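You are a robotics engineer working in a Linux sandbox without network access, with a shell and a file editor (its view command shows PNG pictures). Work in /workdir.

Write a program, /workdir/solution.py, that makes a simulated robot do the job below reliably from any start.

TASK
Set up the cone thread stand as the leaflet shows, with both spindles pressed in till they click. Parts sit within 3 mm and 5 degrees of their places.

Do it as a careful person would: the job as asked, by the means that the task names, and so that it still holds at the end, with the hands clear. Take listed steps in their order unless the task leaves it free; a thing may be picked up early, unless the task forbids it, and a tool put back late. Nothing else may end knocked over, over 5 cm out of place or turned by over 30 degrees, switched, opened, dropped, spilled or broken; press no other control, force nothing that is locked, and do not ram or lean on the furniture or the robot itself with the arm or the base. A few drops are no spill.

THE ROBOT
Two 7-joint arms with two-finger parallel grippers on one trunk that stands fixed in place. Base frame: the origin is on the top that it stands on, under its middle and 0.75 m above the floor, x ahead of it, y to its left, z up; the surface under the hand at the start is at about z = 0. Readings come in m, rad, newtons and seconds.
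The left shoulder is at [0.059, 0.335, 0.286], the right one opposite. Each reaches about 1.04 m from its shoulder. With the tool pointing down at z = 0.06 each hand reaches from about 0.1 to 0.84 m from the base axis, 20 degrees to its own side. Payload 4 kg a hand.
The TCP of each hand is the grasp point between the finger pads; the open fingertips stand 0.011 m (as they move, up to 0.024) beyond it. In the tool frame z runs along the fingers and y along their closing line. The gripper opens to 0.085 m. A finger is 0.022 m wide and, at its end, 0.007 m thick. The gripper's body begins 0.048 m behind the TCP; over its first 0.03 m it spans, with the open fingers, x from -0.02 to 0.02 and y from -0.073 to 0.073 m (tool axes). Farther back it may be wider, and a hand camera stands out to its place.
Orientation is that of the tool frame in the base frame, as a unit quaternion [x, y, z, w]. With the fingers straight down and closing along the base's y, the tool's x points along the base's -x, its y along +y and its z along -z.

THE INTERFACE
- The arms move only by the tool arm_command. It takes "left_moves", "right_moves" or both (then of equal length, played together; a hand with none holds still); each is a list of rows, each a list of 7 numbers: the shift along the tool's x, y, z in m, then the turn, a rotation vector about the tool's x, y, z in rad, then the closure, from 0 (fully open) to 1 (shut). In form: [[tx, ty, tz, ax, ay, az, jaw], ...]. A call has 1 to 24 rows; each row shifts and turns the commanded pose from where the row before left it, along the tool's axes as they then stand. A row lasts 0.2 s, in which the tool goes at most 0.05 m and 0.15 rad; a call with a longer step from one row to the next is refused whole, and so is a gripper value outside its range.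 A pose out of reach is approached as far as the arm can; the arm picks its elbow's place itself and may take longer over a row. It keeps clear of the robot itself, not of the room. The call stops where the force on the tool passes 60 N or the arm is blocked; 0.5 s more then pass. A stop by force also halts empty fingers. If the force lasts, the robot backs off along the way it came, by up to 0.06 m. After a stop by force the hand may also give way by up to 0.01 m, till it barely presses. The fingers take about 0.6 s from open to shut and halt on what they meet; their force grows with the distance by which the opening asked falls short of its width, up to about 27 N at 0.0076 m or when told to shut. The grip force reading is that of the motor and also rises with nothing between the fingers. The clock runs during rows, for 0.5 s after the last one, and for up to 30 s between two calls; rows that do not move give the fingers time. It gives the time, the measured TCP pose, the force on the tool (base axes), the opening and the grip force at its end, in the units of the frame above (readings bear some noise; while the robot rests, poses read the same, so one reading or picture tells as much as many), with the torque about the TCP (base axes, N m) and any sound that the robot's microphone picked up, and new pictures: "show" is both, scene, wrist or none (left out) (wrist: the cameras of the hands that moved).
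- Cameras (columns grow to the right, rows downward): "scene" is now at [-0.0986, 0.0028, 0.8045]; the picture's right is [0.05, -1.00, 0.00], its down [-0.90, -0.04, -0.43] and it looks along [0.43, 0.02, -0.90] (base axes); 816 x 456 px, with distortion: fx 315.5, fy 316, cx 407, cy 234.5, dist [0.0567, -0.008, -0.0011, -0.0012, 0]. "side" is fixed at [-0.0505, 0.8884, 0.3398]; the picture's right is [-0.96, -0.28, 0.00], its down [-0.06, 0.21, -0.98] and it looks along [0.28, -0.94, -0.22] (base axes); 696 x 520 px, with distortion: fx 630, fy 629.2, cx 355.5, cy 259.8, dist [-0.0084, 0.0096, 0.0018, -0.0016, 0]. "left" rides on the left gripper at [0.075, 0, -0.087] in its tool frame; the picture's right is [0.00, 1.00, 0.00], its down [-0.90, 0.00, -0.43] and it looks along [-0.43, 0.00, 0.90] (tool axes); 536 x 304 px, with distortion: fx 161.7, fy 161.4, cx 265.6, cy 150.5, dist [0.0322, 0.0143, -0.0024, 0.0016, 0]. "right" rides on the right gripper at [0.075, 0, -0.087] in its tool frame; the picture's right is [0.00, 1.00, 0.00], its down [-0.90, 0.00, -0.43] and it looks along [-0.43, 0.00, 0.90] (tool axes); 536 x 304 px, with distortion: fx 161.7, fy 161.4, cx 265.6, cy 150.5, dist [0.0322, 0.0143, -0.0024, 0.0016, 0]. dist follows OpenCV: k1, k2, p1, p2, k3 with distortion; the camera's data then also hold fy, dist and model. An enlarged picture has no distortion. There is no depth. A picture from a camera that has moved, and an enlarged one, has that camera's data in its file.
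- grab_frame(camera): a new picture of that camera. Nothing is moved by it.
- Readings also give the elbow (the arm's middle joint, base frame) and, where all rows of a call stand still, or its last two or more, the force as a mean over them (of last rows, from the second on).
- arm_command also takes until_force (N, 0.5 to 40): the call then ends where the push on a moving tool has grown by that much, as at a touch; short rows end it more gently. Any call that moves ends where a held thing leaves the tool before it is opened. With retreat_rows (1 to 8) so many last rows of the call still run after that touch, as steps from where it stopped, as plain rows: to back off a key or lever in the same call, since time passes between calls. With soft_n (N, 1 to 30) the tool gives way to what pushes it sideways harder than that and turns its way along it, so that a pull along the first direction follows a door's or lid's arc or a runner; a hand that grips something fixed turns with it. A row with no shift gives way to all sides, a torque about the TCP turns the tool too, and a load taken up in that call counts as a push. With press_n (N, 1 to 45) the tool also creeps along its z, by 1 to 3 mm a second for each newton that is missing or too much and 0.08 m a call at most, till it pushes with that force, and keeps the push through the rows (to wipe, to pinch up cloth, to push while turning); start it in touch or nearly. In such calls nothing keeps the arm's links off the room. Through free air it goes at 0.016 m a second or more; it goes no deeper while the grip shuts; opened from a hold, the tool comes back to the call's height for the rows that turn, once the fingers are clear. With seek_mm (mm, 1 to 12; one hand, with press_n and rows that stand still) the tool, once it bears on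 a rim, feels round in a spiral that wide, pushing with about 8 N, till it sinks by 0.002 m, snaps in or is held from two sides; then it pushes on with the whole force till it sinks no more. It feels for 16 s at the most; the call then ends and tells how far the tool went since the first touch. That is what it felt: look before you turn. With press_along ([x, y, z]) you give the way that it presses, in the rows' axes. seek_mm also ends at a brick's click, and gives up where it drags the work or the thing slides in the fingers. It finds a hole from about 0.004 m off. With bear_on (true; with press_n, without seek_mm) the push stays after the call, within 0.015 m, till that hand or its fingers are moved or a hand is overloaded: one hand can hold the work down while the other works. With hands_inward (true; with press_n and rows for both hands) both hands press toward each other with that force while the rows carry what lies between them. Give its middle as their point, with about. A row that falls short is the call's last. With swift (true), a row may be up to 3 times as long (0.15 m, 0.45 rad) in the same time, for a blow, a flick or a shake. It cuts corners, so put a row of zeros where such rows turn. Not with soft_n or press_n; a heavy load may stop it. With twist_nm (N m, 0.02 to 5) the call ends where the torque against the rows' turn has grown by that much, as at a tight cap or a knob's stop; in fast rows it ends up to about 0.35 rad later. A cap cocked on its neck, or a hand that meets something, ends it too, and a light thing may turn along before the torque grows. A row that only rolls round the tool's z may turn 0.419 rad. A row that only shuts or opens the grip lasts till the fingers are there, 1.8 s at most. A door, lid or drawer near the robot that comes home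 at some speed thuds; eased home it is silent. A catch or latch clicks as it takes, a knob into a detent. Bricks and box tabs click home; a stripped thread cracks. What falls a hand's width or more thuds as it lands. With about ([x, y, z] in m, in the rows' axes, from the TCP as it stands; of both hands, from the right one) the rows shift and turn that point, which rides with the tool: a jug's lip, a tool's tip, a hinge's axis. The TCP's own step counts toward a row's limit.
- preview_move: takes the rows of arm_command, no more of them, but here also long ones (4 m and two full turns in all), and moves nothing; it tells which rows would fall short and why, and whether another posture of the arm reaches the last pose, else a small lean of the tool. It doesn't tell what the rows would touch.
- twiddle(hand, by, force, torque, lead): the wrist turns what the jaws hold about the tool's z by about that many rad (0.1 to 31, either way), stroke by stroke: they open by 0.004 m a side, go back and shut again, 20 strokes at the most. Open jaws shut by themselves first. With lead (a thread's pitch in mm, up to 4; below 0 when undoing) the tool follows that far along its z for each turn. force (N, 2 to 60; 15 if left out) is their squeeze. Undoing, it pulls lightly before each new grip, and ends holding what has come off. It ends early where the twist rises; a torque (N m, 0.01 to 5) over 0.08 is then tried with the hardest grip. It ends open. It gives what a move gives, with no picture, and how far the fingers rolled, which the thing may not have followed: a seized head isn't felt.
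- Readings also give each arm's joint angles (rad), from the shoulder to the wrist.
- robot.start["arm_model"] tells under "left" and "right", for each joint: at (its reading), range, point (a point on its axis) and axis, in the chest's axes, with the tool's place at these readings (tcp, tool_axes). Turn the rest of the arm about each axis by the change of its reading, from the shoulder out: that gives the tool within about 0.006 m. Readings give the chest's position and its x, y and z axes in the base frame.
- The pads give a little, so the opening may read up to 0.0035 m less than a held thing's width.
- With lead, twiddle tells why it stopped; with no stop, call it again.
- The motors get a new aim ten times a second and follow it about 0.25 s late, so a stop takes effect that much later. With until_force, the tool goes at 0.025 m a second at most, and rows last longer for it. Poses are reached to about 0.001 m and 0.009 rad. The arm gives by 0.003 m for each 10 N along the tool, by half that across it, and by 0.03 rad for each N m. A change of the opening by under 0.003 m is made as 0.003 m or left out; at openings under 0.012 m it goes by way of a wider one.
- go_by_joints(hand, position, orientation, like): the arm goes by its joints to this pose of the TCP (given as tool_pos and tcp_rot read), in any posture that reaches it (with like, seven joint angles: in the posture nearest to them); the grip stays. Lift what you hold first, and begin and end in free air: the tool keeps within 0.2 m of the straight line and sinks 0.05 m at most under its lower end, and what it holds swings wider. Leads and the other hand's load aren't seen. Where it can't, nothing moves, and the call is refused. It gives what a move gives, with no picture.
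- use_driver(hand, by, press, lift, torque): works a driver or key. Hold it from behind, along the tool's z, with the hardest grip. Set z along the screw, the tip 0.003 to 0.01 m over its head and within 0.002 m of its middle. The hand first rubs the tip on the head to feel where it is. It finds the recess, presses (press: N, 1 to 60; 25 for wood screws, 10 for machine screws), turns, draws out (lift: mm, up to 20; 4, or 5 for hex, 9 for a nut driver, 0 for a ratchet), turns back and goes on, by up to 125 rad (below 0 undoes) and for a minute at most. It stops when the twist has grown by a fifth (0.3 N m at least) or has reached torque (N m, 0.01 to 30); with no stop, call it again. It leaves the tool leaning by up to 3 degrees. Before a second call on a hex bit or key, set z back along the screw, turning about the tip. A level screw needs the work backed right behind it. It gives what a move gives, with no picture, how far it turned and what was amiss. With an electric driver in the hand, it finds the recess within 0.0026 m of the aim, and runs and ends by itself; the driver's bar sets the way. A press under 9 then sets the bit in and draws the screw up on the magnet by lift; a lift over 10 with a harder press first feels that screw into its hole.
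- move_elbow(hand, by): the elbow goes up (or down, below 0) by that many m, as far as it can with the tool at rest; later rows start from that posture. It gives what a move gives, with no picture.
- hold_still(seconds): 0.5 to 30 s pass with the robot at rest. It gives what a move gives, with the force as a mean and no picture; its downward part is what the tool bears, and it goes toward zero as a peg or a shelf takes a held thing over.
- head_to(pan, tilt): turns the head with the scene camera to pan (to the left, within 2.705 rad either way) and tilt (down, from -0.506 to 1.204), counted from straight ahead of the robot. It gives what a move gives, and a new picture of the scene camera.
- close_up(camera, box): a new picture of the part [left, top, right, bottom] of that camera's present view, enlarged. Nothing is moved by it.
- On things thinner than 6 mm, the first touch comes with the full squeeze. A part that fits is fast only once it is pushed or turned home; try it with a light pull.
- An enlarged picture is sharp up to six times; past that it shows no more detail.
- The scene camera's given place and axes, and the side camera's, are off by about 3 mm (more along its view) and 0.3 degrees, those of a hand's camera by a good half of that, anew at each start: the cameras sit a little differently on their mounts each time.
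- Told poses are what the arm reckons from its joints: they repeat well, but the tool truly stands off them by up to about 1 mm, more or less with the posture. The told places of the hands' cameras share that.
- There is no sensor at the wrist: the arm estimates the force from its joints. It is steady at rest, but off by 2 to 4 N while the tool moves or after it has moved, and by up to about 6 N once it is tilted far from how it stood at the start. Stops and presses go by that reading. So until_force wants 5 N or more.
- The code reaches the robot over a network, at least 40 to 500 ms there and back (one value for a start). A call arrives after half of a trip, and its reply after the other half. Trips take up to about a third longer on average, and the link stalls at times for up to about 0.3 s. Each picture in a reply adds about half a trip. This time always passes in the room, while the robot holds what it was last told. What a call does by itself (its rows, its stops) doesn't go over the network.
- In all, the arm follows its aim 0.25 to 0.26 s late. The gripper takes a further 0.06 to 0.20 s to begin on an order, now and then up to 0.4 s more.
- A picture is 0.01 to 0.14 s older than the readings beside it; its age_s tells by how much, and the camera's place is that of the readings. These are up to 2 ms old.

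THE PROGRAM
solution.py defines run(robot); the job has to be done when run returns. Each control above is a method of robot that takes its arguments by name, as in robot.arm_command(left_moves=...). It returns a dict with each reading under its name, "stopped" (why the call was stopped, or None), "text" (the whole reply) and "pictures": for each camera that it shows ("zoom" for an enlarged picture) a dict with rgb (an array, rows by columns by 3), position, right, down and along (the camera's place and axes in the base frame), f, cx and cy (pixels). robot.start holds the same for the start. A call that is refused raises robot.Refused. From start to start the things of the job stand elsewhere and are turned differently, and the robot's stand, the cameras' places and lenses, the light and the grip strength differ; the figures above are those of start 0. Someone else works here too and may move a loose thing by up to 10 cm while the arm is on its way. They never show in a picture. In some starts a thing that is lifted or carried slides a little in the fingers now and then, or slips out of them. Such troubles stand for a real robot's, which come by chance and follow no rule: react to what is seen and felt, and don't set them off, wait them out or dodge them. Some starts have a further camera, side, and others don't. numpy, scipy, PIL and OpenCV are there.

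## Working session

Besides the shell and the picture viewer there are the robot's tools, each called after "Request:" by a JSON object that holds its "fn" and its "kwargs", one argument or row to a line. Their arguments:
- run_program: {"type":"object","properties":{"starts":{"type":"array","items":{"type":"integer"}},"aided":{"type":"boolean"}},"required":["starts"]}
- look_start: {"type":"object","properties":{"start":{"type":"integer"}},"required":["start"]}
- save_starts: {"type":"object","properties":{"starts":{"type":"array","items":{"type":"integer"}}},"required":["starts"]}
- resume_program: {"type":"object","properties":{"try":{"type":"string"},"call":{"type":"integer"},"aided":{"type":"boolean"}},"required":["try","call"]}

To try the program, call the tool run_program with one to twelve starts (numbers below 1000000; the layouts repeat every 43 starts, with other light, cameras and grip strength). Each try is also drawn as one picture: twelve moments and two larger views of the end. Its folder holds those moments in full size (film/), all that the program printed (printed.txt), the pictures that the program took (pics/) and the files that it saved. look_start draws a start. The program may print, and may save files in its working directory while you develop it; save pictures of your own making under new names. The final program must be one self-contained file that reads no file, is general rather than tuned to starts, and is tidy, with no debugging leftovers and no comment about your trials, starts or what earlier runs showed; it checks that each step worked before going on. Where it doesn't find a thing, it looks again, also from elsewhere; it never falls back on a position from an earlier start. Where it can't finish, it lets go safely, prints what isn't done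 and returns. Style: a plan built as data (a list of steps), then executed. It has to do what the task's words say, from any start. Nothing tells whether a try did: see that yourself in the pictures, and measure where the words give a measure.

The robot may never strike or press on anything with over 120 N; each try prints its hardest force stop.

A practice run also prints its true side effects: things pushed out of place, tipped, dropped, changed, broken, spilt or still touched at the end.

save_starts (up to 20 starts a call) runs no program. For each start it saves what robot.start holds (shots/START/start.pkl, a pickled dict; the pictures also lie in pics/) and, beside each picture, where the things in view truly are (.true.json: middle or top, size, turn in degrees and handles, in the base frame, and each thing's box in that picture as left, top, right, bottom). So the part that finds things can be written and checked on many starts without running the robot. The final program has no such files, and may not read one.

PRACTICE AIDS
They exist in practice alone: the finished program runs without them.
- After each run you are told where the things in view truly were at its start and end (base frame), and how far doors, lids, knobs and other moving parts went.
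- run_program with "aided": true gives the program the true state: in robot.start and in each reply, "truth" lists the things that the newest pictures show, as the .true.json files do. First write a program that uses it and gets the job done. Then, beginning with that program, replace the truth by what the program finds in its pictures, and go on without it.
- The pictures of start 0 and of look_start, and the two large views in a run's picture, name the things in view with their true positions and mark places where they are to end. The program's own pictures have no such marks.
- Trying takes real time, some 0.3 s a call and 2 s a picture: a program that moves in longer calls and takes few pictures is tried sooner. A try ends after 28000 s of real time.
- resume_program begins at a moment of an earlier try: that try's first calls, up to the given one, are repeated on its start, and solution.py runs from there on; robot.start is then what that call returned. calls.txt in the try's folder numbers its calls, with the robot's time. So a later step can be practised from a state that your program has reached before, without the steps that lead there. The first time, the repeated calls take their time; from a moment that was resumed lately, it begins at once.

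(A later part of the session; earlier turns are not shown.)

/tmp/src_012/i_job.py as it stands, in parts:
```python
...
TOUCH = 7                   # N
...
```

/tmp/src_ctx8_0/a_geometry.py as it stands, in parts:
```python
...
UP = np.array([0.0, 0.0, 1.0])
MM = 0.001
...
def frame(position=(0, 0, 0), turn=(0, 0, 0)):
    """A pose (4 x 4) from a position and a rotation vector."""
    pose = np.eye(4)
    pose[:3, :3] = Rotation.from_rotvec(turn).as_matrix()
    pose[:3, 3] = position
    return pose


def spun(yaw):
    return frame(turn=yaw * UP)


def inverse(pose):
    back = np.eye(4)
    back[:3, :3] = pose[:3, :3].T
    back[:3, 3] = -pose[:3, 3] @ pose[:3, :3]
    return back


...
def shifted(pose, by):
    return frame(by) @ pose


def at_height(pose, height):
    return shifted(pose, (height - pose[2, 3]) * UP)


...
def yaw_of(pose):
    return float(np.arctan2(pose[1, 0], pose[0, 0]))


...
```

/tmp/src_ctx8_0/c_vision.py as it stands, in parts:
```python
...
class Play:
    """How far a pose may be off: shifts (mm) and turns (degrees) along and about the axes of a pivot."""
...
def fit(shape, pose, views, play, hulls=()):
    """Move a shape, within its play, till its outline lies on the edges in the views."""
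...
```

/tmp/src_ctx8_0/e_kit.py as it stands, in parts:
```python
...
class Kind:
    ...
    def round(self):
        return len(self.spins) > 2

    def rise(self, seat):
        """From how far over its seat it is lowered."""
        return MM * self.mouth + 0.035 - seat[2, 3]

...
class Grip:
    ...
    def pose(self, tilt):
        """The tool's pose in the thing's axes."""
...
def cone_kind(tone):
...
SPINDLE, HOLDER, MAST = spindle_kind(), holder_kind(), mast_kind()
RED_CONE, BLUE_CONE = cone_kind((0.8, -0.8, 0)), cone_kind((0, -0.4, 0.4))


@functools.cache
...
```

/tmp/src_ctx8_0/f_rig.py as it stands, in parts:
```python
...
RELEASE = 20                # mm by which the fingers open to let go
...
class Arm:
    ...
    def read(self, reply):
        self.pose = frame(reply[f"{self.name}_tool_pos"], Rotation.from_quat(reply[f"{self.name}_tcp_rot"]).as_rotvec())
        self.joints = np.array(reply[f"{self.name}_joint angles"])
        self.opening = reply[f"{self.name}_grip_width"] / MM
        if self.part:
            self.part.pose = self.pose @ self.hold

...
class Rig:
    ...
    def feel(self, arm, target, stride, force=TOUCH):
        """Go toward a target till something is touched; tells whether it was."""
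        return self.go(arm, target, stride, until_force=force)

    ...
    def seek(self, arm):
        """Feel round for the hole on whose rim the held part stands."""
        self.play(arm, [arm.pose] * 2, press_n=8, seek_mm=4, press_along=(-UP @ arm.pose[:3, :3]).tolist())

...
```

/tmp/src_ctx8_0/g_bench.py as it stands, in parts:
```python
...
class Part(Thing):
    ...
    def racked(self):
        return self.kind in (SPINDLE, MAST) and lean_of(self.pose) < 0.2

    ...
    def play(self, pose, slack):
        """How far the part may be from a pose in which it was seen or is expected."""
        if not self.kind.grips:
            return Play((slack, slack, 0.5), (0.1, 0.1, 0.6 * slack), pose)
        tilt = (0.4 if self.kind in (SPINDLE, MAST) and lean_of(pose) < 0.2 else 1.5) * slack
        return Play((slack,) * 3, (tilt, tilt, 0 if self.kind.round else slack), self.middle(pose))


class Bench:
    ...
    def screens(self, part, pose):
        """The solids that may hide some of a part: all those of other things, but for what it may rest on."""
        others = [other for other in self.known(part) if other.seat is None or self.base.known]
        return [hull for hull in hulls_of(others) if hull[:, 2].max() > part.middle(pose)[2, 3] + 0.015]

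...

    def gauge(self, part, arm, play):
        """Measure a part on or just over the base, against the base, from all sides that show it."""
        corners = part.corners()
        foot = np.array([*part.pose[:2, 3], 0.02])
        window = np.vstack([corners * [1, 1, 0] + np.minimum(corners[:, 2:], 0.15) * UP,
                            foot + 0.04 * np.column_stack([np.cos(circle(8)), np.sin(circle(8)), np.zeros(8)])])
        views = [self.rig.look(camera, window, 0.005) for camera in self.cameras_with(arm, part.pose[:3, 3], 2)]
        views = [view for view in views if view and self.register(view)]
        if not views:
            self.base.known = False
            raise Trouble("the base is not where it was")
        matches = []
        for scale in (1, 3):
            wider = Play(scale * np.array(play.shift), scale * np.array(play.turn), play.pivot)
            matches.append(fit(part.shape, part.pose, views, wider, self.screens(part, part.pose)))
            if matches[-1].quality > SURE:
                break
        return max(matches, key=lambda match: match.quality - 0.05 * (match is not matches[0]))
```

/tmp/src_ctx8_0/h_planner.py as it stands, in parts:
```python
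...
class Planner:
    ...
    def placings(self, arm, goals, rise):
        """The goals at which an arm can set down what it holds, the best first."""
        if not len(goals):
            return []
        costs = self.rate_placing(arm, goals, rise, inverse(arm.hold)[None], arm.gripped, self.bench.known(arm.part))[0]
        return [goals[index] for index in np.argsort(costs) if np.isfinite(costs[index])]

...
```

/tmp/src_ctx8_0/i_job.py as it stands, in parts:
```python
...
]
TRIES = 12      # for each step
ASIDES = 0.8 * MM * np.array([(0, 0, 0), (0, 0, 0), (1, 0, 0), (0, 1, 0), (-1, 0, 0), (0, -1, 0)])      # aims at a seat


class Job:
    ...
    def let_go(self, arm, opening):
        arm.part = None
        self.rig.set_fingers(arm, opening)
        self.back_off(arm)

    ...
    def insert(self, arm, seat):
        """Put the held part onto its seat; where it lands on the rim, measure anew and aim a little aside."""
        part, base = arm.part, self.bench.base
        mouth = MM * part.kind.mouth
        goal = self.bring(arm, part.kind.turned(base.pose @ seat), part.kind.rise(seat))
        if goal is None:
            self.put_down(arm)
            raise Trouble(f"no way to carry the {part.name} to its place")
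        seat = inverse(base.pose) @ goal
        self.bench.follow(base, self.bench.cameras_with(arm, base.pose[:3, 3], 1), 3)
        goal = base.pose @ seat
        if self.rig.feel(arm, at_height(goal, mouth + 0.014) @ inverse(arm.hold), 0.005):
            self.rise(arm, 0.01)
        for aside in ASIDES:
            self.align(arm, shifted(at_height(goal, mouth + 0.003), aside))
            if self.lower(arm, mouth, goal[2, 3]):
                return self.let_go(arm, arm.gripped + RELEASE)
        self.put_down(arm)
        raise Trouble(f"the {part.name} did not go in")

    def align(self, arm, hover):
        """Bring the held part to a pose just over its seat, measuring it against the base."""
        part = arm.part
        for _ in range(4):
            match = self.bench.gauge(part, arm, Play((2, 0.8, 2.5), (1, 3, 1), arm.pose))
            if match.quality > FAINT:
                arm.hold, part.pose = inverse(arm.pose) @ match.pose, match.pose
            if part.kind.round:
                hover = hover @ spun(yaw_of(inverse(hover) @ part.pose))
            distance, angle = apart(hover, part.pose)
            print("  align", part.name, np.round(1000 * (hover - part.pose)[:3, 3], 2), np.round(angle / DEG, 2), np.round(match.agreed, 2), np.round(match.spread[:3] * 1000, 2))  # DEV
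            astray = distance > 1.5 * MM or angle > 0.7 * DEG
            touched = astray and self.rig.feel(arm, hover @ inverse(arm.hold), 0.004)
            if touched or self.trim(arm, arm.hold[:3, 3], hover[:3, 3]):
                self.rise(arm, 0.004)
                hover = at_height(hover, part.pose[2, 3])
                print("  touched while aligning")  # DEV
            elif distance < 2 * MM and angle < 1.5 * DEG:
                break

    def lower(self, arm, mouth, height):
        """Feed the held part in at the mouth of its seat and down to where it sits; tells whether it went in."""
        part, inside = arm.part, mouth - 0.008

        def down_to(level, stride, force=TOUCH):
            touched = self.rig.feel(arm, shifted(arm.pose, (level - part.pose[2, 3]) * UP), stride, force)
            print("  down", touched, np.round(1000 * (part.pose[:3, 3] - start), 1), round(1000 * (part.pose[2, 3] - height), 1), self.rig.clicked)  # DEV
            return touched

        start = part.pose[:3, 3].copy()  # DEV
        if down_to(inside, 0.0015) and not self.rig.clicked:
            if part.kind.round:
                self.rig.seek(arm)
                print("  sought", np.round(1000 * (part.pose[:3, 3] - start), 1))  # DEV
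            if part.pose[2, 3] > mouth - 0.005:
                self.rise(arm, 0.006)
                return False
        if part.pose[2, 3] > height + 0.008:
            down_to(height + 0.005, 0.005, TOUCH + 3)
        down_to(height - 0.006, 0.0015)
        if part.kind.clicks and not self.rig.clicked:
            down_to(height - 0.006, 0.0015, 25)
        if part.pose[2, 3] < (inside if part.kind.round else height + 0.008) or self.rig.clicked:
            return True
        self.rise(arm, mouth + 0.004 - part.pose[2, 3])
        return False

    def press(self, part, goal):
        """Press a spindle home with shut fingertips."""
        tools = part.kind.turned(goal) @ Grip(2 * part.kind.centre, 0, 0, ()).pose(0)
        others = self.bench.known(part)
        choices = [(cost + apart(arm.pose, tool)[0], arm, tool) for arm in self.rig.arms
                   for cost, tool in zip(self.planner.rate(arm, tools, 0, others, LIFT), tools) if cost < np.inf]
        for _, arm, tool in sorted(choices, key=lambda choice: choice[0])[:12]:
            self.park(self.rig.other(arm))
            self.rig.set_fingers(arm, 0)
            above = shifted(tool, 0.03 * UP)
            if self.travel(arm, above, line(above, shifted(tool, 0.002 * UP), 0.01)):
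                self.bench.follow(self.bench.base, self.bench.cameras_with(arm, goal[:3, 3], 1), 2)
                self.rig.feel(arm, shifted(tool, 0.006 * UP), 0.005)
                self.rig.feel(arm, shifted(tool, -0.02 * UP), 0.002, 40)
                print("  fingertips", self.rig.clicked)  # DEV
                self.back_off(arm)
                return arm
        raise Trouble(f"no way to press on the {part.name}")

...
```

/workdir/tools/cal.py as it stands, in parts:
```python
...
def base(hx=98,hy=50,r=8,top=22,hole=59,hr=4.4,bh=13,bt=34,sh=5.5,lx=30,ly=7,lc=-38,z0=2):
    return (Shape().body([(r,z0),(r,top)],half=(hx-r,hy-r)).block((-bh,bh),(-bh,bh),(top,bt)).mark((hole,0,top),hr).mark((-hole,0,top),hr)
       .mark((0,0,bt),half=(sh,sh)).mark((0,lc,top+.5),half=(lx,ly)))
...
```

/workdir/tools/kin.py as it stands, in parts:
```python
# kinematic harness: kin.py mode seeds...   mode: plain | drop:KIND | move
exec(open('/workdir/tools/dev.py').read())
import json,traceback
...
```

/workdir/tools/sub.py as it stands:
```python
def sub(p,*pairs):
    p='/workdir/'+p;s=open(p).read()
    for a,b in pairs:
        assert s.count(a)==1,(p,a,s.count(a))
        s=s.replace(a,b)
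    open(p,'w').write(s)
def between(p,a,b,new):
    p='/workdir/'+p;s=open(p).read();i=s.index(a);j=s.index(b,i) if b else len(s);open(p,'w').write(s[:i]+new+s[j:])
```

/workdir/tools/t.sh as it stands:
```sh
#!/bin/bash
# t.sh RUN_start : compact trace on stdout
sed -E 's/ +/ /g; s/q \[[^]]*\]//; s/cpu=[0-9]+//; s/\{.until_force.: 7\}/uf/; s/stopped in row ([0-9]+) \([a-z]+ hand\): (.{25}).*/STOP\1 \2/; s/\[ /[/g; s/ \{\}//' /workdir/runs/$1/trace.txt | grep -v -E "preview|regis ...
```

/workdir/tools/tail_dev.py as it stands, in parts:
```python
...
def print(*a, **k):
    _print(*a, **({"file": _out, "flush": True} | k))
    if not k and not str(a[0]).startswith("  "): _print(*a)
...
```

```bash
cd /workdir && cat > /tmp/e.py <<'E'
import sys; sys.path.insert(0,'/workdir/tools')
from sub import *
sub('src/e_kit.py',("RED_CONE, BLUE_CONE = cone_kind((0.8, -0.8, 0)), cone_kind((0, -0.4, 0.4))\n",
 "RED_CONE, BLUE_CONE = cone_kind((0.8, -0.8, 0)), cone_kind((0, -0.4, 0.4))\nRODS = (SPINDLE, MAST)\n"))
s=open('/workdir/src/g_bench.py').read().replace("in (SPINDLE, MAST)","in RODS");open('/workdir/src/g_bench.py','w').write(s)
sub('src/g_bench.py',
('''    def gauge(self, part, arm, play):
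        """Measure a part on or just over the base, against the base, from all sides that show it."""''',
'''    def gauge(self, part, arm, play, slides=()):
        """Measure a part on or just over the base, against the base, from all sides that show it.
        If it isn't as expected, it is sought with more play, and lower by each of the slides."""'''),
('''        for scale in (1, 3):
            wider = Play(scale * np.array(play.shift), scale * np.array(play.turn), play.pivot)
            matches.append(fit(part.shape, part.pose, views, wider, self.screens(part, part.pose)))
''','''        for scale, slide in ((1, 0), (3, 0), *((2, slide) for slide in slides)):
            wider = Play(scale * np.array(play.shift), scale * np.array(play.turn), play.pivot)
            start = shifted(part.pose, -slide * UP)
            matches.append(fit(part.shape, start, views, wider, self.screens(part, start)))
'''))
sub('src/i_job.py',
("TRIES = 12      # for each step\n","TRIES = 12                          # for each step\nSLIDES = (0.012, 0.024, 0.036)      # by which a part may have sunk in the fingers\n"),
('''        mouth = MM * part.kind.mouth
        goal = self.bring''','''        goal = self.bring'''),
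('''        goal = base.pose @ seat
        if self.rig.feel(arm, at_height(goal, mouth + 0.014) @ inverse(arm.hold), 0.005):
            self.rise(arm, 0.01)
        for aside in ASIDES:
            self.align(arm, shifted(at_height(goal, mouth + 0.003), aside))
            if self.lower(arm, mouth, goal[2, 3]):
                return self.let_go(arm, arm.gripped + RELEASE)
''','''        goal, mouth = base.pose @ seat, base.pose[2, 3] + MM * part.kind.mouth
        for aside in ASIDES:
            if part.kind in RODS:
                self.sound(arm, at_height(goal, mouth))
            elif self.rig.feel(arm, at_height(goal, mouth + 0.014) @ inverse(arm.hold), 0.005):
                self.rise(arm, 0.01)
            self.align(arm, shifted(at_height(goal, mouth + 0.003), aside))
            if self.lower(arm, mouth, goal[2, 3]):
                return self.let_go(arm, arm.gripped + RELEASE)
            self.rise(arm, max(mouth + 0.014 - part.pose[2, 3], 0.006))
'''),
('''    def align(self, arm, hover):
        """Bring the held part to a pose just over its seat, measuring it against the base."""
        part = arm.part
        for _ in range(4):
            match = self.bench.gauge(part, arm, Play((2, 0.8, 2.5), (1, 3, 1), arm.pose))
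''','''    def sound(self, arm, rim):
        """Touch down beside a hole with the held rod, whose shiny foot shows badly, to learn how low that hangs."""
        part = arm.part
        spots = np.array([shifted(rim, side * 0.009 * arm.pose[:3, 1]) for side in (-1, 1)])
        spot = next(iter(self.planner.placings(arm, spots, 0.012)), spots[0])
        self.rig.feel(arm, at_height(spot, part.pose[2, 3]) @ inverse(arm.hold), 0.005)
        if self.rig.feel(arm, shifted(spot, -0.012 * UP) @ inverse(arm.hold), 0.003):
            print("  sounded", round(1000 * (part.pose[2, 3] - rim[2, 3]), 1))  # DEV
            arm.hold = inverse(arm.pose) @ at_height(part.pose, rim[2, 3])
        self.rise(arm, 0.005 + max(rim[2, 3] - (arm.pose @ arm.hold)[2, 3], 0))

    def align(self, arm, hover):
        """Bring the held part to a pose just over its seat, measuring it against the base."""
        part = arm.part
        give, slides = (0.5, ()) if part.kind in RODS else (2.5, SLIDES)
        for _ in range(4):
            pads = frame(arm.pose[:3, 3], yaw_of(arm.pose @ spun(np.pi / 2)) * UP)      # x is their closing line
            match = self.bench.gauge(part, arm, Play((0.8, 2, give), (3, 1, 1), pads), slides)
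'''))
between('src/i_job.py','    def lower(self','    def press(self','''    def lower(self, arm, mouth, height):
        """Feed the held part in at the mouth of its seat and down to where it sits; tells whether it went in."""
        part = arm.part

        def down_to(level, stride, force=TOUCH):
            touched = self.rig.feel(arm, shifted(arm.pose, (level - part.pose[2, 3]) * UP), stride, force)
            print("  down", touched, np.round(1000 * (part.pose[:3, 3] - start), 1), round(1000 * (part.pose[2, 3] - height), 1), self.rig.clicked)  # DEV
            return touched

        start = part.pose[:3, 3].copy()  # DEV
        if down_to(mouth - 0.008, 0.0015) and not self.rig.clicked:
            if part.kind.round:
                self.rig.seek(arm)
                print("  sought", np.round(1000 * (part.pose[:3, 3] - start), 1))  # DEV
            if part.pose[2, 3] > mouth - 0.005:
                return False
        if part.pose[2, 3] > height + 0.008:
            down_to(height + 0.005, 0.005, TOUCH + 3)
        down_to(height - 0.008, 0.0015)
        inside = abs(part.pose[2, 3] - height) < 0.005 if part.kind in RODS else part.pose[2, 3] < mouth - 0.008
        if inside and part.kind.clicks and not self.rig.clicked:
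            down_to(height - 0.01, 0.0015, 25)
        return inside or self.rig.clicked

''')
E
python3 /tmp/e.py && ./build.sh dev && grep -n "gauge\|def fit" tools/*.py | head
```

```text
2076 solution.py
tools/kin.py:93:    bench.gauge=lambda part,arm,pl:Match(true[part],np.zeros(6),np.ones(1),np.ones(1),np.ones(1))
tools/tail_dev.py:42:def fit(shape, pose, views, play, others=()):
```

```bash
cd /workdir && sed -i 's/bench.gauge=lambda part,arm,pl:/bench.gauge=lambda part,arm,pl,sl=():/' tools/kin.py && sed -n 1,130p tools/kin.py | cut -c1-200
```

```text
# kinematic harness: kin.py mode seeds...   mode: plain | drop:KIND | move
exec(open('/workdir/tools/dev.py').read())
import json,traceback
_p=print
def layout(s,rng):
    T={}
    for f in glob.glob(f'/workdir/shots/{s}/pics/*.true.json'):
        for t in json.load(open(f))['things']: T[(t['name'],tuple(t['centre']))]=t
    g=lambda n:[t for k,t in T.items() if k[0]==n]
    W={}
    W['leaflet']=[tpose(g('thread stand leaflet')[0])];W['base']=[tpose(g('thread stand base')[0])]
    W['spindle board']=[tpose(g('spindle board')[0])];W['mast board']=[tpose(g('thread cone board')[0])]
    W['mast']=[W['mast board'][0]@frame([0,.06,.008])]
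    W['spindle']=[W['spindle board'][0]@frame([x,.055,.008]) for x in (0,-.05)]
    def rp(t,c):
        if t['tilt']<3: return frame(np.array(t['centre'])-c*MM*UP)
        h=rng.uniform(0,7)
        if 55<t['tilt']<80: d=W['base'][0][:2,3]-t['centre'][:2]; l=carry(inverse(W['base'][0]),t['centre']); h=yaw_of(W['base'][0])-np.sign(l[1])*np.pi/2
        return frame(t['centre'],h*UP)@frame(turn=(0,t['tilt']*DEG,0))@frame(-c*MM*UP)
    c=[rp(t,42.5) for t in g('thread cone')]
    while len(c)<2: c.append(frame([.2,-.45,0]))
    if rng.random()<.5: c=c[::-1]
    W['red cone']=c[:1];W['blue cone']=c[1:2];W['holder']=[rp(t,18.5) for t in g('cone holder')]
    return W
class Fake:
    class Refused(Exception): pass
    def __init__(s,n): s.start=pickle.load(open(f'/workdir/shots/{n}/start.pkl','rb'));s.t=0
def trial(n,mode,seed=0,verbose=False):
    rng=np.random.default_rng(n*100+seed);W=layout(n,rng)
    if seed==0:
        for f in sorted(glob.glob(f'/workdir/runs/*_start{n}/survey.pkl'))[-1:]:
            S=pickle.load(open(f,'rb'))
            for name in ('red cone','blue cone','holder'):
                if all(k for m,k,p in S if m==name): W[name]=[p for m,k,p in S if m==name]
    robot=Fake(n);job=Job(robot);rig,bench=job.rig,job.bench
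    true={p:W[p.name].pop(0) for p in bench.parts};log=[];st=dict(left=1 if ':' in mode else 0,rows=0,worst=1,who='')
    want=mode.split(':')[-1].replace('_',' ')
    def scatter(part,at,spread):
        for _ in range(500):
            k=part.kind;stance={HOLDER:[frame(),resting(103,18,[0],18)[0],resting(103,18,[0],18)[0],resting(180,18.5,[0],18.5)[0]],MAST:[k.stances[0]]*4+[frame(),resting(73,43,[0],130)[0]]}.get(k,k.st
            stance=stance[rng.integers(len(stance))] if not mode.startswith('move') else at_height(spun(0)@frame(turn=turn_between(frame(),true[part]))@frame(),true[part][2,3])
            p=frame([*(at[:2]+rng.normal(size=2)*spread),0],rng.uniform(0,7)*UP)@stance
            oth=[Thing(o.shape,true[o]) for o in bench.parts if o is not part]
            solid=oth+rig.head+[rod(a.chain.shoulder*[1,1,0],a.chain.shoulder,46) for a in rig.arms]
            free=lambda q:gaps(placed(part.shape.balls,q[None]),solid).min()>-0.0005
            for dz in (0,.008,.02):
                q=shifted(p,dz*UP)
                decked=lambda q:any(o.distance(part.middle(q)[:3,3]*[1,1,0]+(dz-.002)*UP)<0 for o in oth[1:4])
                if dz and not decked(q):
                    continue
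                if mode.startswith('roll') and free(q):
                    if lean_of(q)<1: continue
                    if part.kind is not MAST:
                        way=unit(np.cross(q[:3,2],UP))*rng.choice([-1,1]);hit=False
                        for _ in range(150):
                            if not free(shifted(q,.001*way)): hit=True;break
                            q=shifted(q,.001*way)
                        if not hit or dz and not decked(q): break
                        for _ in range(600*(rng.random()<.7)):
                            m=part.middle(q)[:3,3];r=frame(m+way*rng.uniform(0,.001),rng.normal()*.03*UP)@frame(-m)@q
                            if free(r) and np.linalg.norm(np.cross(r[:3,2],UP)@way)>.6: q=r
                if free(q) and .06<q[0,3]<.5: true[part]=q;log.append('>%s %s lean %d'%(part.name,np.round(part.middle(q)[:2,3],2),lean_of(q)/DEG));return
    def play(arm,poses,**o):
        for i,pose in enumerate(poses):
            if o:
                b=placed(fingers(round(arm.opening)).balls,pose[None])
                if arm.part: b=np.concatenate([b,placed(arm.part.shape.balls,(pose@arm.hold)[None])],1)
                if min((b[...,2]-b[...,3]).min(),gaps(b[:,:len(fingers(round(arm.opening)).balls)],[Thing(p.shape,true[p]) for p in bench.parts if p.kind.deck]).min())<0.0003 and pose[2,3]<arm.pose[2,
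            (q,),(ok,)=arm.chain.solve(pose[None],arm.joints[None]);st['rows']+=1
            if not ok or arm.chain.margin(q)<0: raise Trouble(f'{arm.name} fell short {np.round(q,1)}')
            step=(pose-arm.pose)[:3,3];arm.pose,arm.joints=pose,q
            if 'shove' in [f.name for f in traceback.extract_stack()[-5:-1]] and abs(step[2])<1e-4 and o:
                for p in bench.parts:
                    for _ in range(10):
                        if p.kind.grips and p.seat is None and gaps(placed(fingers(0).balls,pose[None]),[Thing(p.shape,true[p])]).min()<0: true[p]=shifted(true[p],step/5)
            oth=[Thing(p.shape,true[p]) for p in bench.parts if p is not arm.part]
            r=job.planner.room(arm,pose[None],q[None],arm.opening,oth)[0][1:]
            if r.min()<st['worst'] and arm.asked>=arm.opening-1 or arm.part and r.min()<st['worst']: st['worst']=r.min();st['who']=(['self']+[p.name for p in bench.parts if p is not arm.part])[r.argmi
            if arm.part:
                true[arm.part]=arm.part.pose=pose@arm.hold
                if mode[:4] in('drop','roll') and st['left'] and arm.part.name==want and len(poses)>5 and not o and (rng.random()<.08 or i==len(poses)-1):
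                    st['left']-=1;part,arm.part=arm.part,None;part.known=False;scatter(part,part.middle()[:3,3],.04);arm.asked=arm.opening=min(85,arm.gripped+20);raise Trouble('slipped')
        return False
    def set_fingers(arm,w):
        arm.asked=float(np.clip(w,0,85));arm.opening=w+14 if sys._getframe(1).f_code.co_name=='grip' else arm.asked
    def spot(part,views): bench.put(part,true[part]);return True
    def follow(part,cams,slack):
        if mode.startswith('move') and st['left'] and part.name==want:
            st['left']-=1;part.known=False;old=true[part];scatter(part,old[:3,3],.05);raise Trouble('moved')
    def lower(arm,mouth,h): rig.go(arm,shifted(arm.pose,(h-arm.part.pose[2,3])*UP),.02);rig.clicked=True;return True
    rig.play,rig.set_fingers,bench.spot,bench.follow,job.lower=play,set_fingers,spot,follow,lower
    rig.reaches=lambda *a:True;rig.swing=lambda arm,q:(log.append('SWING'),setattr(arm,'joints',q),setattr(arm,'pose',arm.chain.forward(q)[2][0]));rig.calibrate=rig.turn_head=rig.look=lambda *a:None
    bench.gauge=lambda part,arm,pl,sl=():Match(true[part],np.zeros(6),np.ones(1),np.ones(1),np.ones(1))
    globals()['print']=lambda *a:None if str(a[0]).startswith(('  ','done')) else log.append(' '.join(map(str,a)).split(': ')[-1] if not str(a[0]).startswith('not done') else 'FAIL')
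    J=Job;globals()['Job']=lambda r:job;t=time.process_time()
    g=job.grip
    def grip(arm,part,grasp):
        g(arm,part,grasp)
        if verbose: log.append('[%s %s tilt %d cost %.1f]'%(arm.name[0],part.name,lean_of(grasp.pose@DOWN)/DEG,grasp.cost))
    job.grip=grip
    pd=job.put_down
    def put_down(arm,*a):
        S=dict(n=n,true=[true[p] for p in bench.parts],seat=[p.seat for p in bench.parts],held=[(x.pose,x.joints,x.opening,bench.parts.index(x.part) if x.part else None,x.hold) for x in rig.arms])
        k=len(job.planner.dead_ends);r=pd(arm,*a)
        pass
        if 'pd' not in st and sys._getframe(1).f_code.co_name=='insert': st['pd']=1;pickle.dump(S,open('/tmp/kin_%d_%d.pkl'%(n,seed+100),'wb'))
        return r
    job.put_down=put_down
    sh=job.shove
    def shove(part):
        a=true[part];r=sh(part);log.append('SHOVE %s %d'%(r,1000*apart(a,true[part])[0]));return r
    job.shove=shove
    whole=list(PLAN)
    if ':' in mode:
        idx=[i for i,s_ in enumerate(PLAN) if next(p for p in bench.parts if p.kind is s_.kind).name==want]
        first=idx[rng.integers(len(idx))]
        for s_ in PLAN[:first]:
            p=next(p for p in bench.parts if p.kind is s_.kind and p.seat is None);p.seat=s_.seat;true[p]=true[bench.base]@s_.seat
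        for p in bench.parts:
            if p.kind.grips and p.seat is None and p.name!=want and first>1 and gaps(placed(p.shape.balls,true[p][None]),[Thing(o.shape,true[o]) for o in bench.parts if o.seat is not None]).min()<.004
        PLAN[:]=PLAN[first:idx[-1]+1]
    try: run(robot)
    except Exception: traceback.print_exc()
    globals()['Job']=J;globals()['print']=_p;PLAN[:]=whole
    short=[k+('*%d'%len(v) if len(v)>1 else '') for k,v in ((k,list(v)) for k,v in itertools.groupby(log))]
    pickle.dump(dict(n=n,true=[true[p] for p in bench.parts],seat=[p.seat for p in bench.parts],held=[(a.pose,a.joints,a.opening,bench.parts.index(a.part) if a.part else None,a.hold) for a in rig.arms
    return dict(ok='FAIL' not in log,text='%d/%d %s cpu %.0f rows %d gap %.1f %s | %s'%(n,seed,mode,time.process_time()-t,st['rows'],st['worst']*1000,st['who'],'; '.join(short)[:420]),log=log,worst=st
def star(a): return trial(*a)
if __name__=='__main__':
    from multiprocessing import Pool
```

Request:
{"fn": "run_program", "kwargs": {
  "starts": [54,68,82,49,71,89]
}}

```text
start 54: the program ran to its end; ended at 550 s after 362 calls; force stops 0; side effects: none; picture: runs/029_start54/film.png
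truly, at the start (base frame, m): thread stand base middle [0.183, -0.18, 0.017], turned 104.0 degrees; cone holder middle [0.222, 0.054, 0.027], turned 61.0 degrees; thread cone middle [0.185, -0.482, 0.051], turned 10.0 degrees; cone holder middle [0.3, -0.011, 0.027], turned 63.0 degrees; thread cone middle [0.277, -0.411, 0.051], turned 115.0 degrees; guide mast middle [0.334, -0.439, 0.121], turned -87.0 degrees; spindle middle [0.31, 0.085, 0.051], turned -90.0 degrees; spindle middle [0.31, 0.035, 0.051], turned -90.0 degrees; thread stand leaflet middle [0.521, -0.252, 0.133], turned -95.0 degrees; spindle board middle [0.255, 0.035, 0.012], turned -90.0 degrees; thread cone board middle [0.274, -0.442, 0.017], turned -87.0 degrees
truly, at the end (base frame, m): thread stand base middle [0.183, -0.18, 0.017], turned 104.0 degrees; cone holder middle [0.169, -0.123, 0.039], turned 135.0 degrees; thread cone middle [0.197, -0.236, 0.067], turned 43.0 degrees; cone holder middle [0.197, -0.236, 0.039], turned 92.0 degrees; thread cone middle [0.17, -0.123, 0.067], turned -54.0 degrees; guide mast middle [0.184, -0.18, 0.12], turned 104.0 degrees; spindle middle [0.17, -0.123, 0.05], turned -46.0 degrees; spindle middle [0.197, -0.236, 0.05], turned -166.0 degrees; doll quilt middle [0.384, 0.264, 0.021], its own corners [[0.357, 0.3, 0.001], [0.293, 0.168, 0.013], [0.444, 0.176, 0.001], [0.398, 0.353, 0.005]], 28% lying open; thread cone board middle [0.274, -0.442, 0.017], turned -87.0 degrees; thread stand leaflet middle [0.521, -0.252, 0.133], turned -95.0 degrees
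done: press the left spindle into the base
done: press the right spindle into the base
done: slide a holder onto the left spindle
slide a holder onto the right spindle: the holder is not where it was
done: slide a holder onto the right spindle
done: set the red cone on the left holder
done: set the blue cone on the right holder
done: stand the mast in its socket, eyes over the cones

start 68: the program ran to its end; ended at 475 s after 446 calls; force stops 0; side effects: none; picture: runs/029_start68/film.png
truly, at the start (base frame, m): thread stand base middle [0.282, -0.013, 0.017], turned 7.0 degrees; cone holder middle [0.414, 0.253, 0.023], turned -126.0 degrees; thread cone middle [0.212, -0.292, 0.051], turned -108.0 degrees; cone holder middle [0.2, 0.143, 0.019], turned -121.0 degrees; thread cone middle [0.307, -0.214, 0.051], turned -16.0 degrees; guide mast middle [0.367, -0.242, 0.121], turned -93.0 degrees; spindle middle [0.36, 0.294, 0.051], turned -89.0 degrees; spindle middle [0.361, 0.244, 0.051], turned -89.0 degrees; thread cone board middle [0.308, -0.239, 0.017], turned -93.0 degrees; thread stand leaflet middle [0.589, -0.071, 0.133], turned -88.0 degrees; spindle board middle [0.306, 0.242, 0.012], turned -89.0 degrees; doll quilt middle [0.434, 0.464, 0.021], its own corners [[0.407, 0.5, 0.001], [0.343, 0.368, 0.013], [0.494, 0.375, 0.001], [0.448, 0.553, 0.005]], 28% lying open
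truly, at the end (base frame, m): thread stand base middle [0.282, -0.013, 0.017], turned 7.0 degrees; cone holder middle [0.339, -0.006, 0.039], turned -113.0 degrees; thread cone middle [0.224, -0.02, 0.067], turned 143.0 degrees; cone holder middle [0.224, -0.02, 0.039], turned -38.0 degrees; thread cone middle [0.339, -0.006, 0.067], turned -100.0 degrees; guide mast middle [0.282, -0.013, 0.12], turned 7.0 degrees; spindle middle [0.34, -0.006, 0.05], turned 167.0 degrees; spindle middle [0.224, -0.02, 0.05], turned -39.0 degrees; doll quilt middle [0.434, 0.464, 0.021], its own corners [[0.407, 0.5, 0.001], [0.343, 0.368, 0.013], [0.494, 0.375, 0.001], [0.448, 0.553, 0.005]], 28% lying open; spindle board middle [0.306, 0.242, 0.012], turned -89.0 degrees; thread cone board middle [0.308, -0.239, 0.017], turned -93.0 degrees
done: press the left spindle into the base
done: press the right spindle into the base
done: slide a holder onto the left spindle
slide a holder onto the right spindle: the holder slipped out of the fingers
slide a holder onto the right spindle: the holder slipped out of the fingers
done: slide a holder onto the right spindle
set the red cone on the left holder: the red cone slipped out of the fingers
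done: set the red cone on the left holder
done: set the blue cone on the right holder
done: stand the mast in its socket, eyes over the cones

start 82: the program ran to its end; ended at 422 s after 319 calls; force stops 0; side effects: none; picture: runs/029_start82/film.png
truly, at the start (base frame, m): thread stand base middle [0.223, -0.016, 0.017], turned 158.0 degrees; cone holder middle [0.367, 0.164, 0.027], turned -39.0 degrees; thread cone middle [0.257, -0.415, 0.023], turned 9.0 degrees; cone holder middle [0.237, 0.314, 0.027], turned 163.0 degrees; thread cone middle [0.263, -0.236, 0.051], turned 170.0 degrees; guide mast middle [0.365, -0.245, 0.121], turned -90.0 degrees; spindle middle [0.357, 0.289, 0.051], turned -92.0 degrees; spindle middle [0.356, 0.239, 0.051], turned -92.0 degrees; thread stand leaflet middle [0.548, 0.04, 0.133], turned -84.0 degrees; thread cone board middle [0.305, -0.245, 0.017], turned -90.0 degrees; spindle board middle [0.301, 0.241, 0.012], turned -92.0 degrees
truly, at the end (base frame, m): thread stand base middle [0.223, -0.016, 0.017], turned 158.0 degrees; cone holder middle [0.277, -0.037, 0.039], turned 29.0 degrees; thread cone middle [0.276, -0.037, 0.067], turned -112.0 degrees; cone holder middle [0.17, 0.006, 0.039], turned 177.0 degrees; thread cone middle [0.17, 0.006, 0.067], turned 103.0 degrees; guide mast middle [0.223, -0.016, 0.12], turned 158.0 degrees; spindle middle [0.169, 0.006, 0.05], turned -37.0 degrees; spindle middle [0.277, -0.037, 0.05], turned -112.0 degrees; doll quilt middle [0.434, 0.464, 0.021], its own corners [[0.407, 0.5, 0.001], [0.343, 0.368, 0.013], [0.494, 0.375, 0.001], [0.448, 0.553, 0.005]], 28% lying open; thread cone board middle [0.305, -0.245, 0.017], turned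 -90.0 degrees; spindle board middle [0.301, 0.241, 0.012], turned -92.0 degrees
done: press the left spindle into the base
press the right spindle into the base: the spindle slipped out of the fingers
done: press the right spindle into the base
done: slide a holder onto the left spindle
done: slide a holder onto the right spindle
done: set the red cone on the left holder
done: set the blue cone on the right holder
done: stand the mast in its socket, eyes over the cones

start 49: the program ran to its end; ended at 483 s after 335 calls; force stops 0; side effects: none; picture: runs/029_start49/film.png
truly, at the start (base frame, m): thread stand base middle [0.232, -0.134, 0.017], turned 166.0 degrees; cone holder middle [0.156, 0.034, 0.025], turned -42.0 degrees; thread cone middle [0.199, -0.568, 0.023], turned 11.0 degrees; cone holder middle [0.366, 0.046, 0.024], turned 20.0 degrees; thread cone middle [0.257, -0.365, 0.051], turned 59.0 degrees; guide mast middle [0.315, -0.395, 0.121], turned -90.0 degrees; spindle middle [0.308, 0.139, 0.051], turned -86.0 degrees; spindle middle [0.311, 0.089, 0.051], turned -86.0 degrees; spindle board middle [0.256, 0.086, 0.012], turned -86.0 degrees; thread stand leaflet middle [0.529, -0.221, 0.133], turned -86.0 degrees; thread cone board middle [0.255, -0.395, 0.017], turned -90.0 degrees; doll quilt middle [0.384, 0.314, 0.021], its own corners [[0.357, 0.35, 0.001], [0.293, 0.218, 0.013], [0.444, 0.226, 0.001], [0.398, 0.403, 0.005]], 28% lying open
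truly, at the end (base frame, m): thread stand base middle [0.232, -0.134, 0.017], turned 166.0 degrees; cone holder middle [0.288, -0.147, 0.039], turned -58.0 degrees; thread cone middle [0.288, -0.147, 0.067], turned -146.0 degrees; cone holder middle [0.176, -0.12, 0.039], turned 166.0 degrees; thread cone middle [0.176, -0.12, 0.067], turned -103.0 degrees; guide mast middle [0.233, -0.134, 0.12], turned -14.0 degrees; spindle middle [0.176, -0.12, 0.05], turned -74.0 degrees; spindle middle [0.289, -0.148, 0.05], turned -89.0 degrees; doll quilt middle [0.384, 0.314, 0.021], its own corners [[0.357, 0.35, 0.001], [0.293, 0.218, 0.013], [0.444, 0.226, 0.001], [0.398, 0.403, 0.005]], 28% lying open; thread cone board middle [0.255, -0.395, 0.017], turned -90.0 degrees; thread stand leaflet middle [0.529, -0.221, 0.133], turned -86.0 degrees
done: press the left spindle into the base
done: press the right spindle into the base
done: slide a holder onto the left spindle
done: slide a holder onto the right spindle
done: set the red cone on the left holder
done: set the blue cone on the right holder
done: stand the mast in its socket, eyes over the cones

start 71: the program ran to its end; ended at 478 s after 329 calls; force stops 0; side effects: none; picture: runs/029_start71/film.png
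truly, at the start (base frame, m): thread stand base middle [0.254, 0.035, 0.017], turned 4.0 degrees; cone holder middle [0.242, 0.249, 0.027], turned 125.0 degrees; thread cone middle [0.237, -0.319, 0.051], turned -91.0 degrees; cone holder middle [0.286, 0.159, 0.024], turned 72.0 degrees; thread cone middle [0.235, -0.088, 0.023], turned -178.0 degrees; guide mast middle [0.382, -0.242, 0.121], turned -88.0 degrees; spindle middle [0.374, 0.302, 0.051], turned -88.0 degrees; spindle middle [0.376, 0.252, 0.051], turned -88.0 degrees; thread stand leaflet middle [0.563, 0.024, 0.133], turned -99.0 degrees; thread cone board middle [0.322, -0.244, 0.017], turned -88.0 degrees; spindle board middle [0.321, 0.25, 0.012], turned -88.0 degrees; doll quilt middle [0.434, 0.464, 0.021], its own corners [[0.407, 0.5, 0.001], [0.343, 0.368, 0.013], [0.494, 0.375, 0.001], [0.448, 0.553, 0.005]], 28% lying open
truly, at the end (base frame, m): thread stand base middle [0.254, 0.035, 0.017], turned 4.0 degrees; cone holder middle [0.196, 0.03, 0.039], turned 129.0 degrees; thread cone middle [0.195, 0.031, 0.067], turned -43.0 degrees; cone holder middle [0.312, 0.039, 0.039], turned 33.0 degrees; thread cone middle [0.312, 0.039, 0.067], turned -20.0 degrees; guide mast middle [0.254, 0.035, 0.12], turned -176.0 degrees; spindle middle [0.312, 0.039, 0.05], turned 169.0 degrees; spindle middle [0.196, 0.031, 0.05], turned -45.0 degrees; doll quilt middle [0.434, 0.464, 0.021], its own corners [[0.407, 0.5, 0.001], [0.343, 0.368, 0.013], [0.494, 0.375, 0.001], [0.448, 0.553, 0.005]], 28% lying open; spindle board middle [0.32, 0.25, 0.012], turned -88.0 degrees; thread cone board middle [0.322, -0.244, 0.017], turned -88.0 degrees
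done: press the left spindle into the base
done: press the right spindle into the base
done: slide a holder onto the left spindle
done: slide a holder onto the right spindle
done: set the red cone on the left holder
done: set the blue cone on the right holder
done: stand the mast in its socket, eyes over the cones

start 89: the program ran to its end; ended at 343 s after 324 calls; force stops 0; side effects: none; picture: runs/029_start89/film.png
truly, at the start (base frame, m): thread stand base middle [0.31, 0.007, 0.017], turned 6.0 degrees; cone holder middle [0.313, 0.279, 0.027], turned -117.0 degrees; thread cone middle [0.234, -0.365, 0.043], turned 46.0 degrees; cone holder middle [0.324, 0.19, 0.027], turned -100.0 degrees; thread cone middle [0.268, -0.159, 0.051], turned -159.0 degrees; guide mast middle [0.363, -0.239, 0.121], turned -91.0 degrees; spindle middle [0.376, 0.307, 0.051], turned -90.0 degrees; spindle middle [0.377, 0.257, 0.051], turned -90.0 degrees; spindle board middle [0.322, 0.257, 0.012], turned -90.0 degrees; thread cone board middle [0.303, -0.238, 0.017], turned -91.0 degrees; thread stand leaflet middle [0.576, -0.079, 0.133], turned -88.0 degrees; doll quilt middle [0.434, 0.464, 0.021], its own corners [[0.407, 0.5, 0.001], [0.343, 0.368, 0.013], [0.494, 0.376, 0.001], [0.448, 0.553, 0.005]], 28% lying open
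truly, at the end (base frame, m): thread stand base middle [0.31, 0.007, 0.017], turned 6.0 degrees; cone holder middle [0.368, 0.013, 0.039], turned -96.0 degrees; thread cone middle [0.252, 0.002, 0.067], turned 56.0 degrees; cone holder middle [0.253, 0.002, 0.039], turned -80.0 degrees; thread cone middle [0.367, 0.012, 0.067], turned 162.0 degrees; guide mast middle [0.31, 0.007, 0.12], turned -175.0 degrees; spindle middle [0.252, 0.002, 0.05], turned -130.0 degrees; spindle middle [0.368, 0.013, 0.05], turned -174.0 degrees; doll quilt middle [0.434, 0.464, 0.021], its own corners [[0.407, 0.5, 0.001], [0.343, 0.368, 0.013], [0.494, 0.376, 0.001], [0.448, 0.553, 0.005]], 28% lying open; spindle board middle [0.321, 0.257, 0.012], turned -90.0 degrees; thread cone board middle [0.303, -0.238, 0.017], turned -91.0 degrees
done: press the left spindle into the base
done: press the right spindle into the base
done: slide a holder onto the left spindle
done: slide a holder onto the right spindle
done: set the red cone on the left holder
done: set the blue cone on the right holder
done: stand the mast in its socket, eyes over the cones
```

```bash
cd /workdir; for s in 54 68 82 49 71 89; do echo == $s; tools/t.sh 029_start$s | grep -E "sounded|align (spindle|mast)|touched|sought|down.*(True|False)$|seated|fingertips|grasp" | awk '/grasp/{k=($3=="spindle"||$3=="mast")} k' | sed -E 's/\[[0-9. ]+\] \[[0-9. ]+\]$//' | cut -c1-70 | tr '\n' '|' | sed 's/| grasp/\n grasp/g'; echo; done
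```

```text
== 54
 grasp right spindle tilt 29 cost 1.6| sounded -1.0| align spindle [-7.77 7.28 -2.57] 0.81 | align spindle [-0.44 -0.39 0.02] 0.26 | down False [-0.6 0.2 -11.4] 4.1 False| down True [0.1 0.4 -14.9] 0.6 False| down True [-0.4 -0. -16. ] -0.5 True| seated [0.14 0.16 -0.3 ] 0.4 [0.66 0.71 0.59]
 grasp left spindle tilt 0 cost 1.3| sounded -1.8| align spindle [-7.68 -5.73 -2.03] 0.7 | align spindle [0.15 0.13 0.35] 0.28 | down False [0.4 -0.1 -10.2] 4.9 False| down True [0.3 -0.3 -14.5] 0.6 False| down False [0.4 -0.6 -15.5] -0.4 True| seated [0.52 0.24 0.13] 0.1 [0.8 0.69 0.45]
 grasp right mast tilt 24 cost 1.0| sounded 4.2| align mast [8.52 0.86 -2.04] 0.41 | align mast [0.08 -0.4 0.43] 0.12 | down False [-0.4 -0.5 -11.7] 17.5 False| down False [-0.6 -0.3 -24.4] 4.8 False| down True [-0.4 -1.1 -30.1] -0.9 False| seated [0.53 0.68 -0.14] 0.2 [0.64 0.82 0.44]|
== 68
 grasp left spindle tilt 15 cost 1.1| sounded 0.2| align spindle [0.94 6.8 -1.99] 1.08 | align spindle [0.28 0.22 0.17] 0.29 | down False [-0.3 0.1 -11. ] 4.4 False| down True [-0.1 -0.1 -14.8] 0.6 False| down False [-0.2 -0.1 -17.2] -1.8 True| seated [0.28 -0.06 0.03] 0.1 [0.81 0.68 0.78]
 grasp left spindle tilt 15 cost 0.6| sounded 0.9| align spindle [5.72 7.52 -2.39] 1.73 | align spindle [-0.33 0.86 -0.74] 0.79 | down False [0.1 -0.4 -11.7] 4.0 False| down True [0.2 -0.2 -14.9] 0.8 False| down False [0.2 -0.6 -16.4] -0.7 True| seated [0.36 -0.24 -0.1 ] 0.2 [0.74 0.73 0.85]
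 grasp right mast tilt 15 cost 0.7| sounded 2.1| align mast [-1.34 9.16 -3.58] 0.25 | align mast [0.78 -0.59 -0.51] 0.03 | down True [0.1 -0.1 -2. ] 27.4 False| sounded 1.4| align mast [-1.47 8.98 -3.31] 0.31 | align mast [0.65 -0.43 -0.78] 0.52 | down False [-0.9 0.1 -11.7] 17.5 False| down False [-1.3 0.1 -24. ] 5.2 False| down True [-0.3 -0. -28.6] 0.6 False| seated [-0.49 0.31 0.08] 0.3 [0.72 0.7 0.74]|
== 82
 grasp left spindle tilt 15 cost 0.8| sounded 1.0| align spindle [-9.94 -0.84 -2.35] 0.47 | align spindle [0.17 0.2 0.2 ] 0.16 | down False [0.1 0. -10.7] 4.6 False| down True [0.4 -0.4 -14.3] 1.0 False| down False [0.4 -1.7 -19.1] -3.8 True| seated [-0.15 -0.1 0.59] 0.4 [0.81 0.76 0.76]
 grasp left spindle tilt 15 cost 1.3
 grasp left spindle tilt 15 cost 1.3| sounded 0.8| align spindle [-0.19 -9.88 -1.93] 0.57 | align spindle [0.39 -0. -0.03] 0.33 | down False [-0.1 -0. -10.5] 5.1 False| down True [-0.2 -0.2 -14.6] 1.0 False| down False [-0.1 0.3 -20.6] -5.0 True| seated [0.36 0.32 -0.19] 0.2 [0.81 0.54 0.65]
 grasp right mast tilt 15 cost 0.8| sounded 5.2| align mast [2.95 8.04 -2.32] 0.44 | align mast [0.01 0.27 0.1 ] 0.21 | down False [0. 0.3 -10.9] 18.0 False| down False [-0.4 0.2 -24.3] 4.6 False| down True [0. 0.8 -29.8] -0.9 False| seated [0.05 -0.09 -0.09] 0.2 [0.66 0.71 0.78]|
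== 49
 grasp right spindle tilt 15 cost 0.7| sounded 0.0| align spindle [-7.52 5.82 -1.87] 0.75 | align spindle [0.09 -0.3 -0.19] 0.38 | down False [-0.3 0.3 -12.4] 3.2 False| down True [-0.3 0. -15.2] 0.4 False| down False [0. 0.3 -20.9] -5.3 True| seated [-0.09 0.29 -0.18] 0.2 [0.81 0.67 0.8 ]
 grasp left spindle tilt 15 cost 1.3| sounded -0.8| align spindle [-4.91 -7.14 -2.15] 0.14 | align spindle [-0.52 0. 0.33] 0.33 | down False [0.1 -0.5 -11.1] 4.6 False| down True [0.5 -0.7 -14.9] 0.8 False| down False [0.3 -0.4 -16.1] -0.4 True| seated [0.14 -0.01 -0.1 ] 0.1 [0.82 0.68 0.69]
 grasp right mast tilt 15 cost 0.8| sounded 6.1| align mast [1.79 7.7 -2.46] 0.15 | align mast [0.14 -0.07 -0.66] 0.42 | down False [-0.3 -0.2 -12.1] 17.6 False| down False [-0.1 -0.3 -24.6] 5.1 False| down True [0. -0.4 -30.2] -0.5 False| seated [0.49 0.45 0.55] 0.2 [0.73 0.67 0.8 ]|
== 71
 grasp left spindle tilt 15 cost 1.2| sounded -0.4| align spindle [-2.81 8.89 -1.66] 0.58 | align spindle [-0.57 -0.1 0.24] 0.89 | down False [-0.4 0.2 -10.5] 5.1 False| down True [-0.3 0.2 -14.7] 0.9 False| down False [-0.4 0.5 -15.8] -0.2 True| seated [-0.13 -0.03 0.02] 0.2 [0.79 0.62 0.74]
 grasp left spindle tilt 15 cost 0.6| sounded 1.0| align spindle [-9.71 -0.74 -2.6 ] 2.38 | align spindle [-0.66 -0.84 -0.34] 0.53 | down False [0.8 -0.7 -11. ] 4.4 False| down True [1. -0.2 -15.6] -0.1 True| seated [0.26 0.37 0.23] 0.3 [0.77 0.77 0.73]
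 grasp right mast tilt 15 cost 0.8| sounded 27.6| align mast [-1.06 9.06 -2.98] 0.3 | align mast [-0.29 -0.75 -0.98] 0.18 | down False [-0.6 -0.6 -10.9] 17.7 False| down False [-0.8 -0.5 -23.1] 5.5 False| down True [-0.6 0.5 -27.9] 0.7 False| seated [0.44 0.44 1.52] 0.2 [0.71 0.7 0.71]|
== 89
 grasp left spindle tilt 15 cost 1.0| sounded -0.1| align spindle [-2.28 -10.35 -2.23] 2.3 | align spindle [0.16 0.46 -0.26] 0.12 | down False [0.5 0.3 -11.1] 4.7 False| down True [0.1 0.3 -16.1] -0.3 True| seated [0.09 0.03 -0.27] 0.1 [0.82 0.61 0.81]
 grasp left spindle tilt 15 cost 0.7| sounded 0.6| align spindle [-7.49 -6.32 -2.11] 1.48 | align spindle [-0.57 0.05 0.23] 0.58 | down False [0.4 -0.1 -10.9] 4.4 False| down True [0.4 -0.1 -14.8] 0.5 False| down False [0.8 0.1 -15.9] -0.6 True| seated [0.06 0.08 0.23] 0.4 [0.81 0.64 0.74]
 grasp right mast tilt 15 cost 0.7| sounded 1.3| align mast [0.18 8.67 -2.71] 0.21 | align mast [0.88 0.02 -0.35] 0.41 | down False [-0.5 0.1 -11.1] 17.5 False| down False [-0.8 -0.3 -22.9] 5.7 False| down True [-0.3 -0.3 -28.7] -0.1 False| seated [-0.36 0.24 0.1 ] 0.2 [0.76 0.67 0.74]|
```

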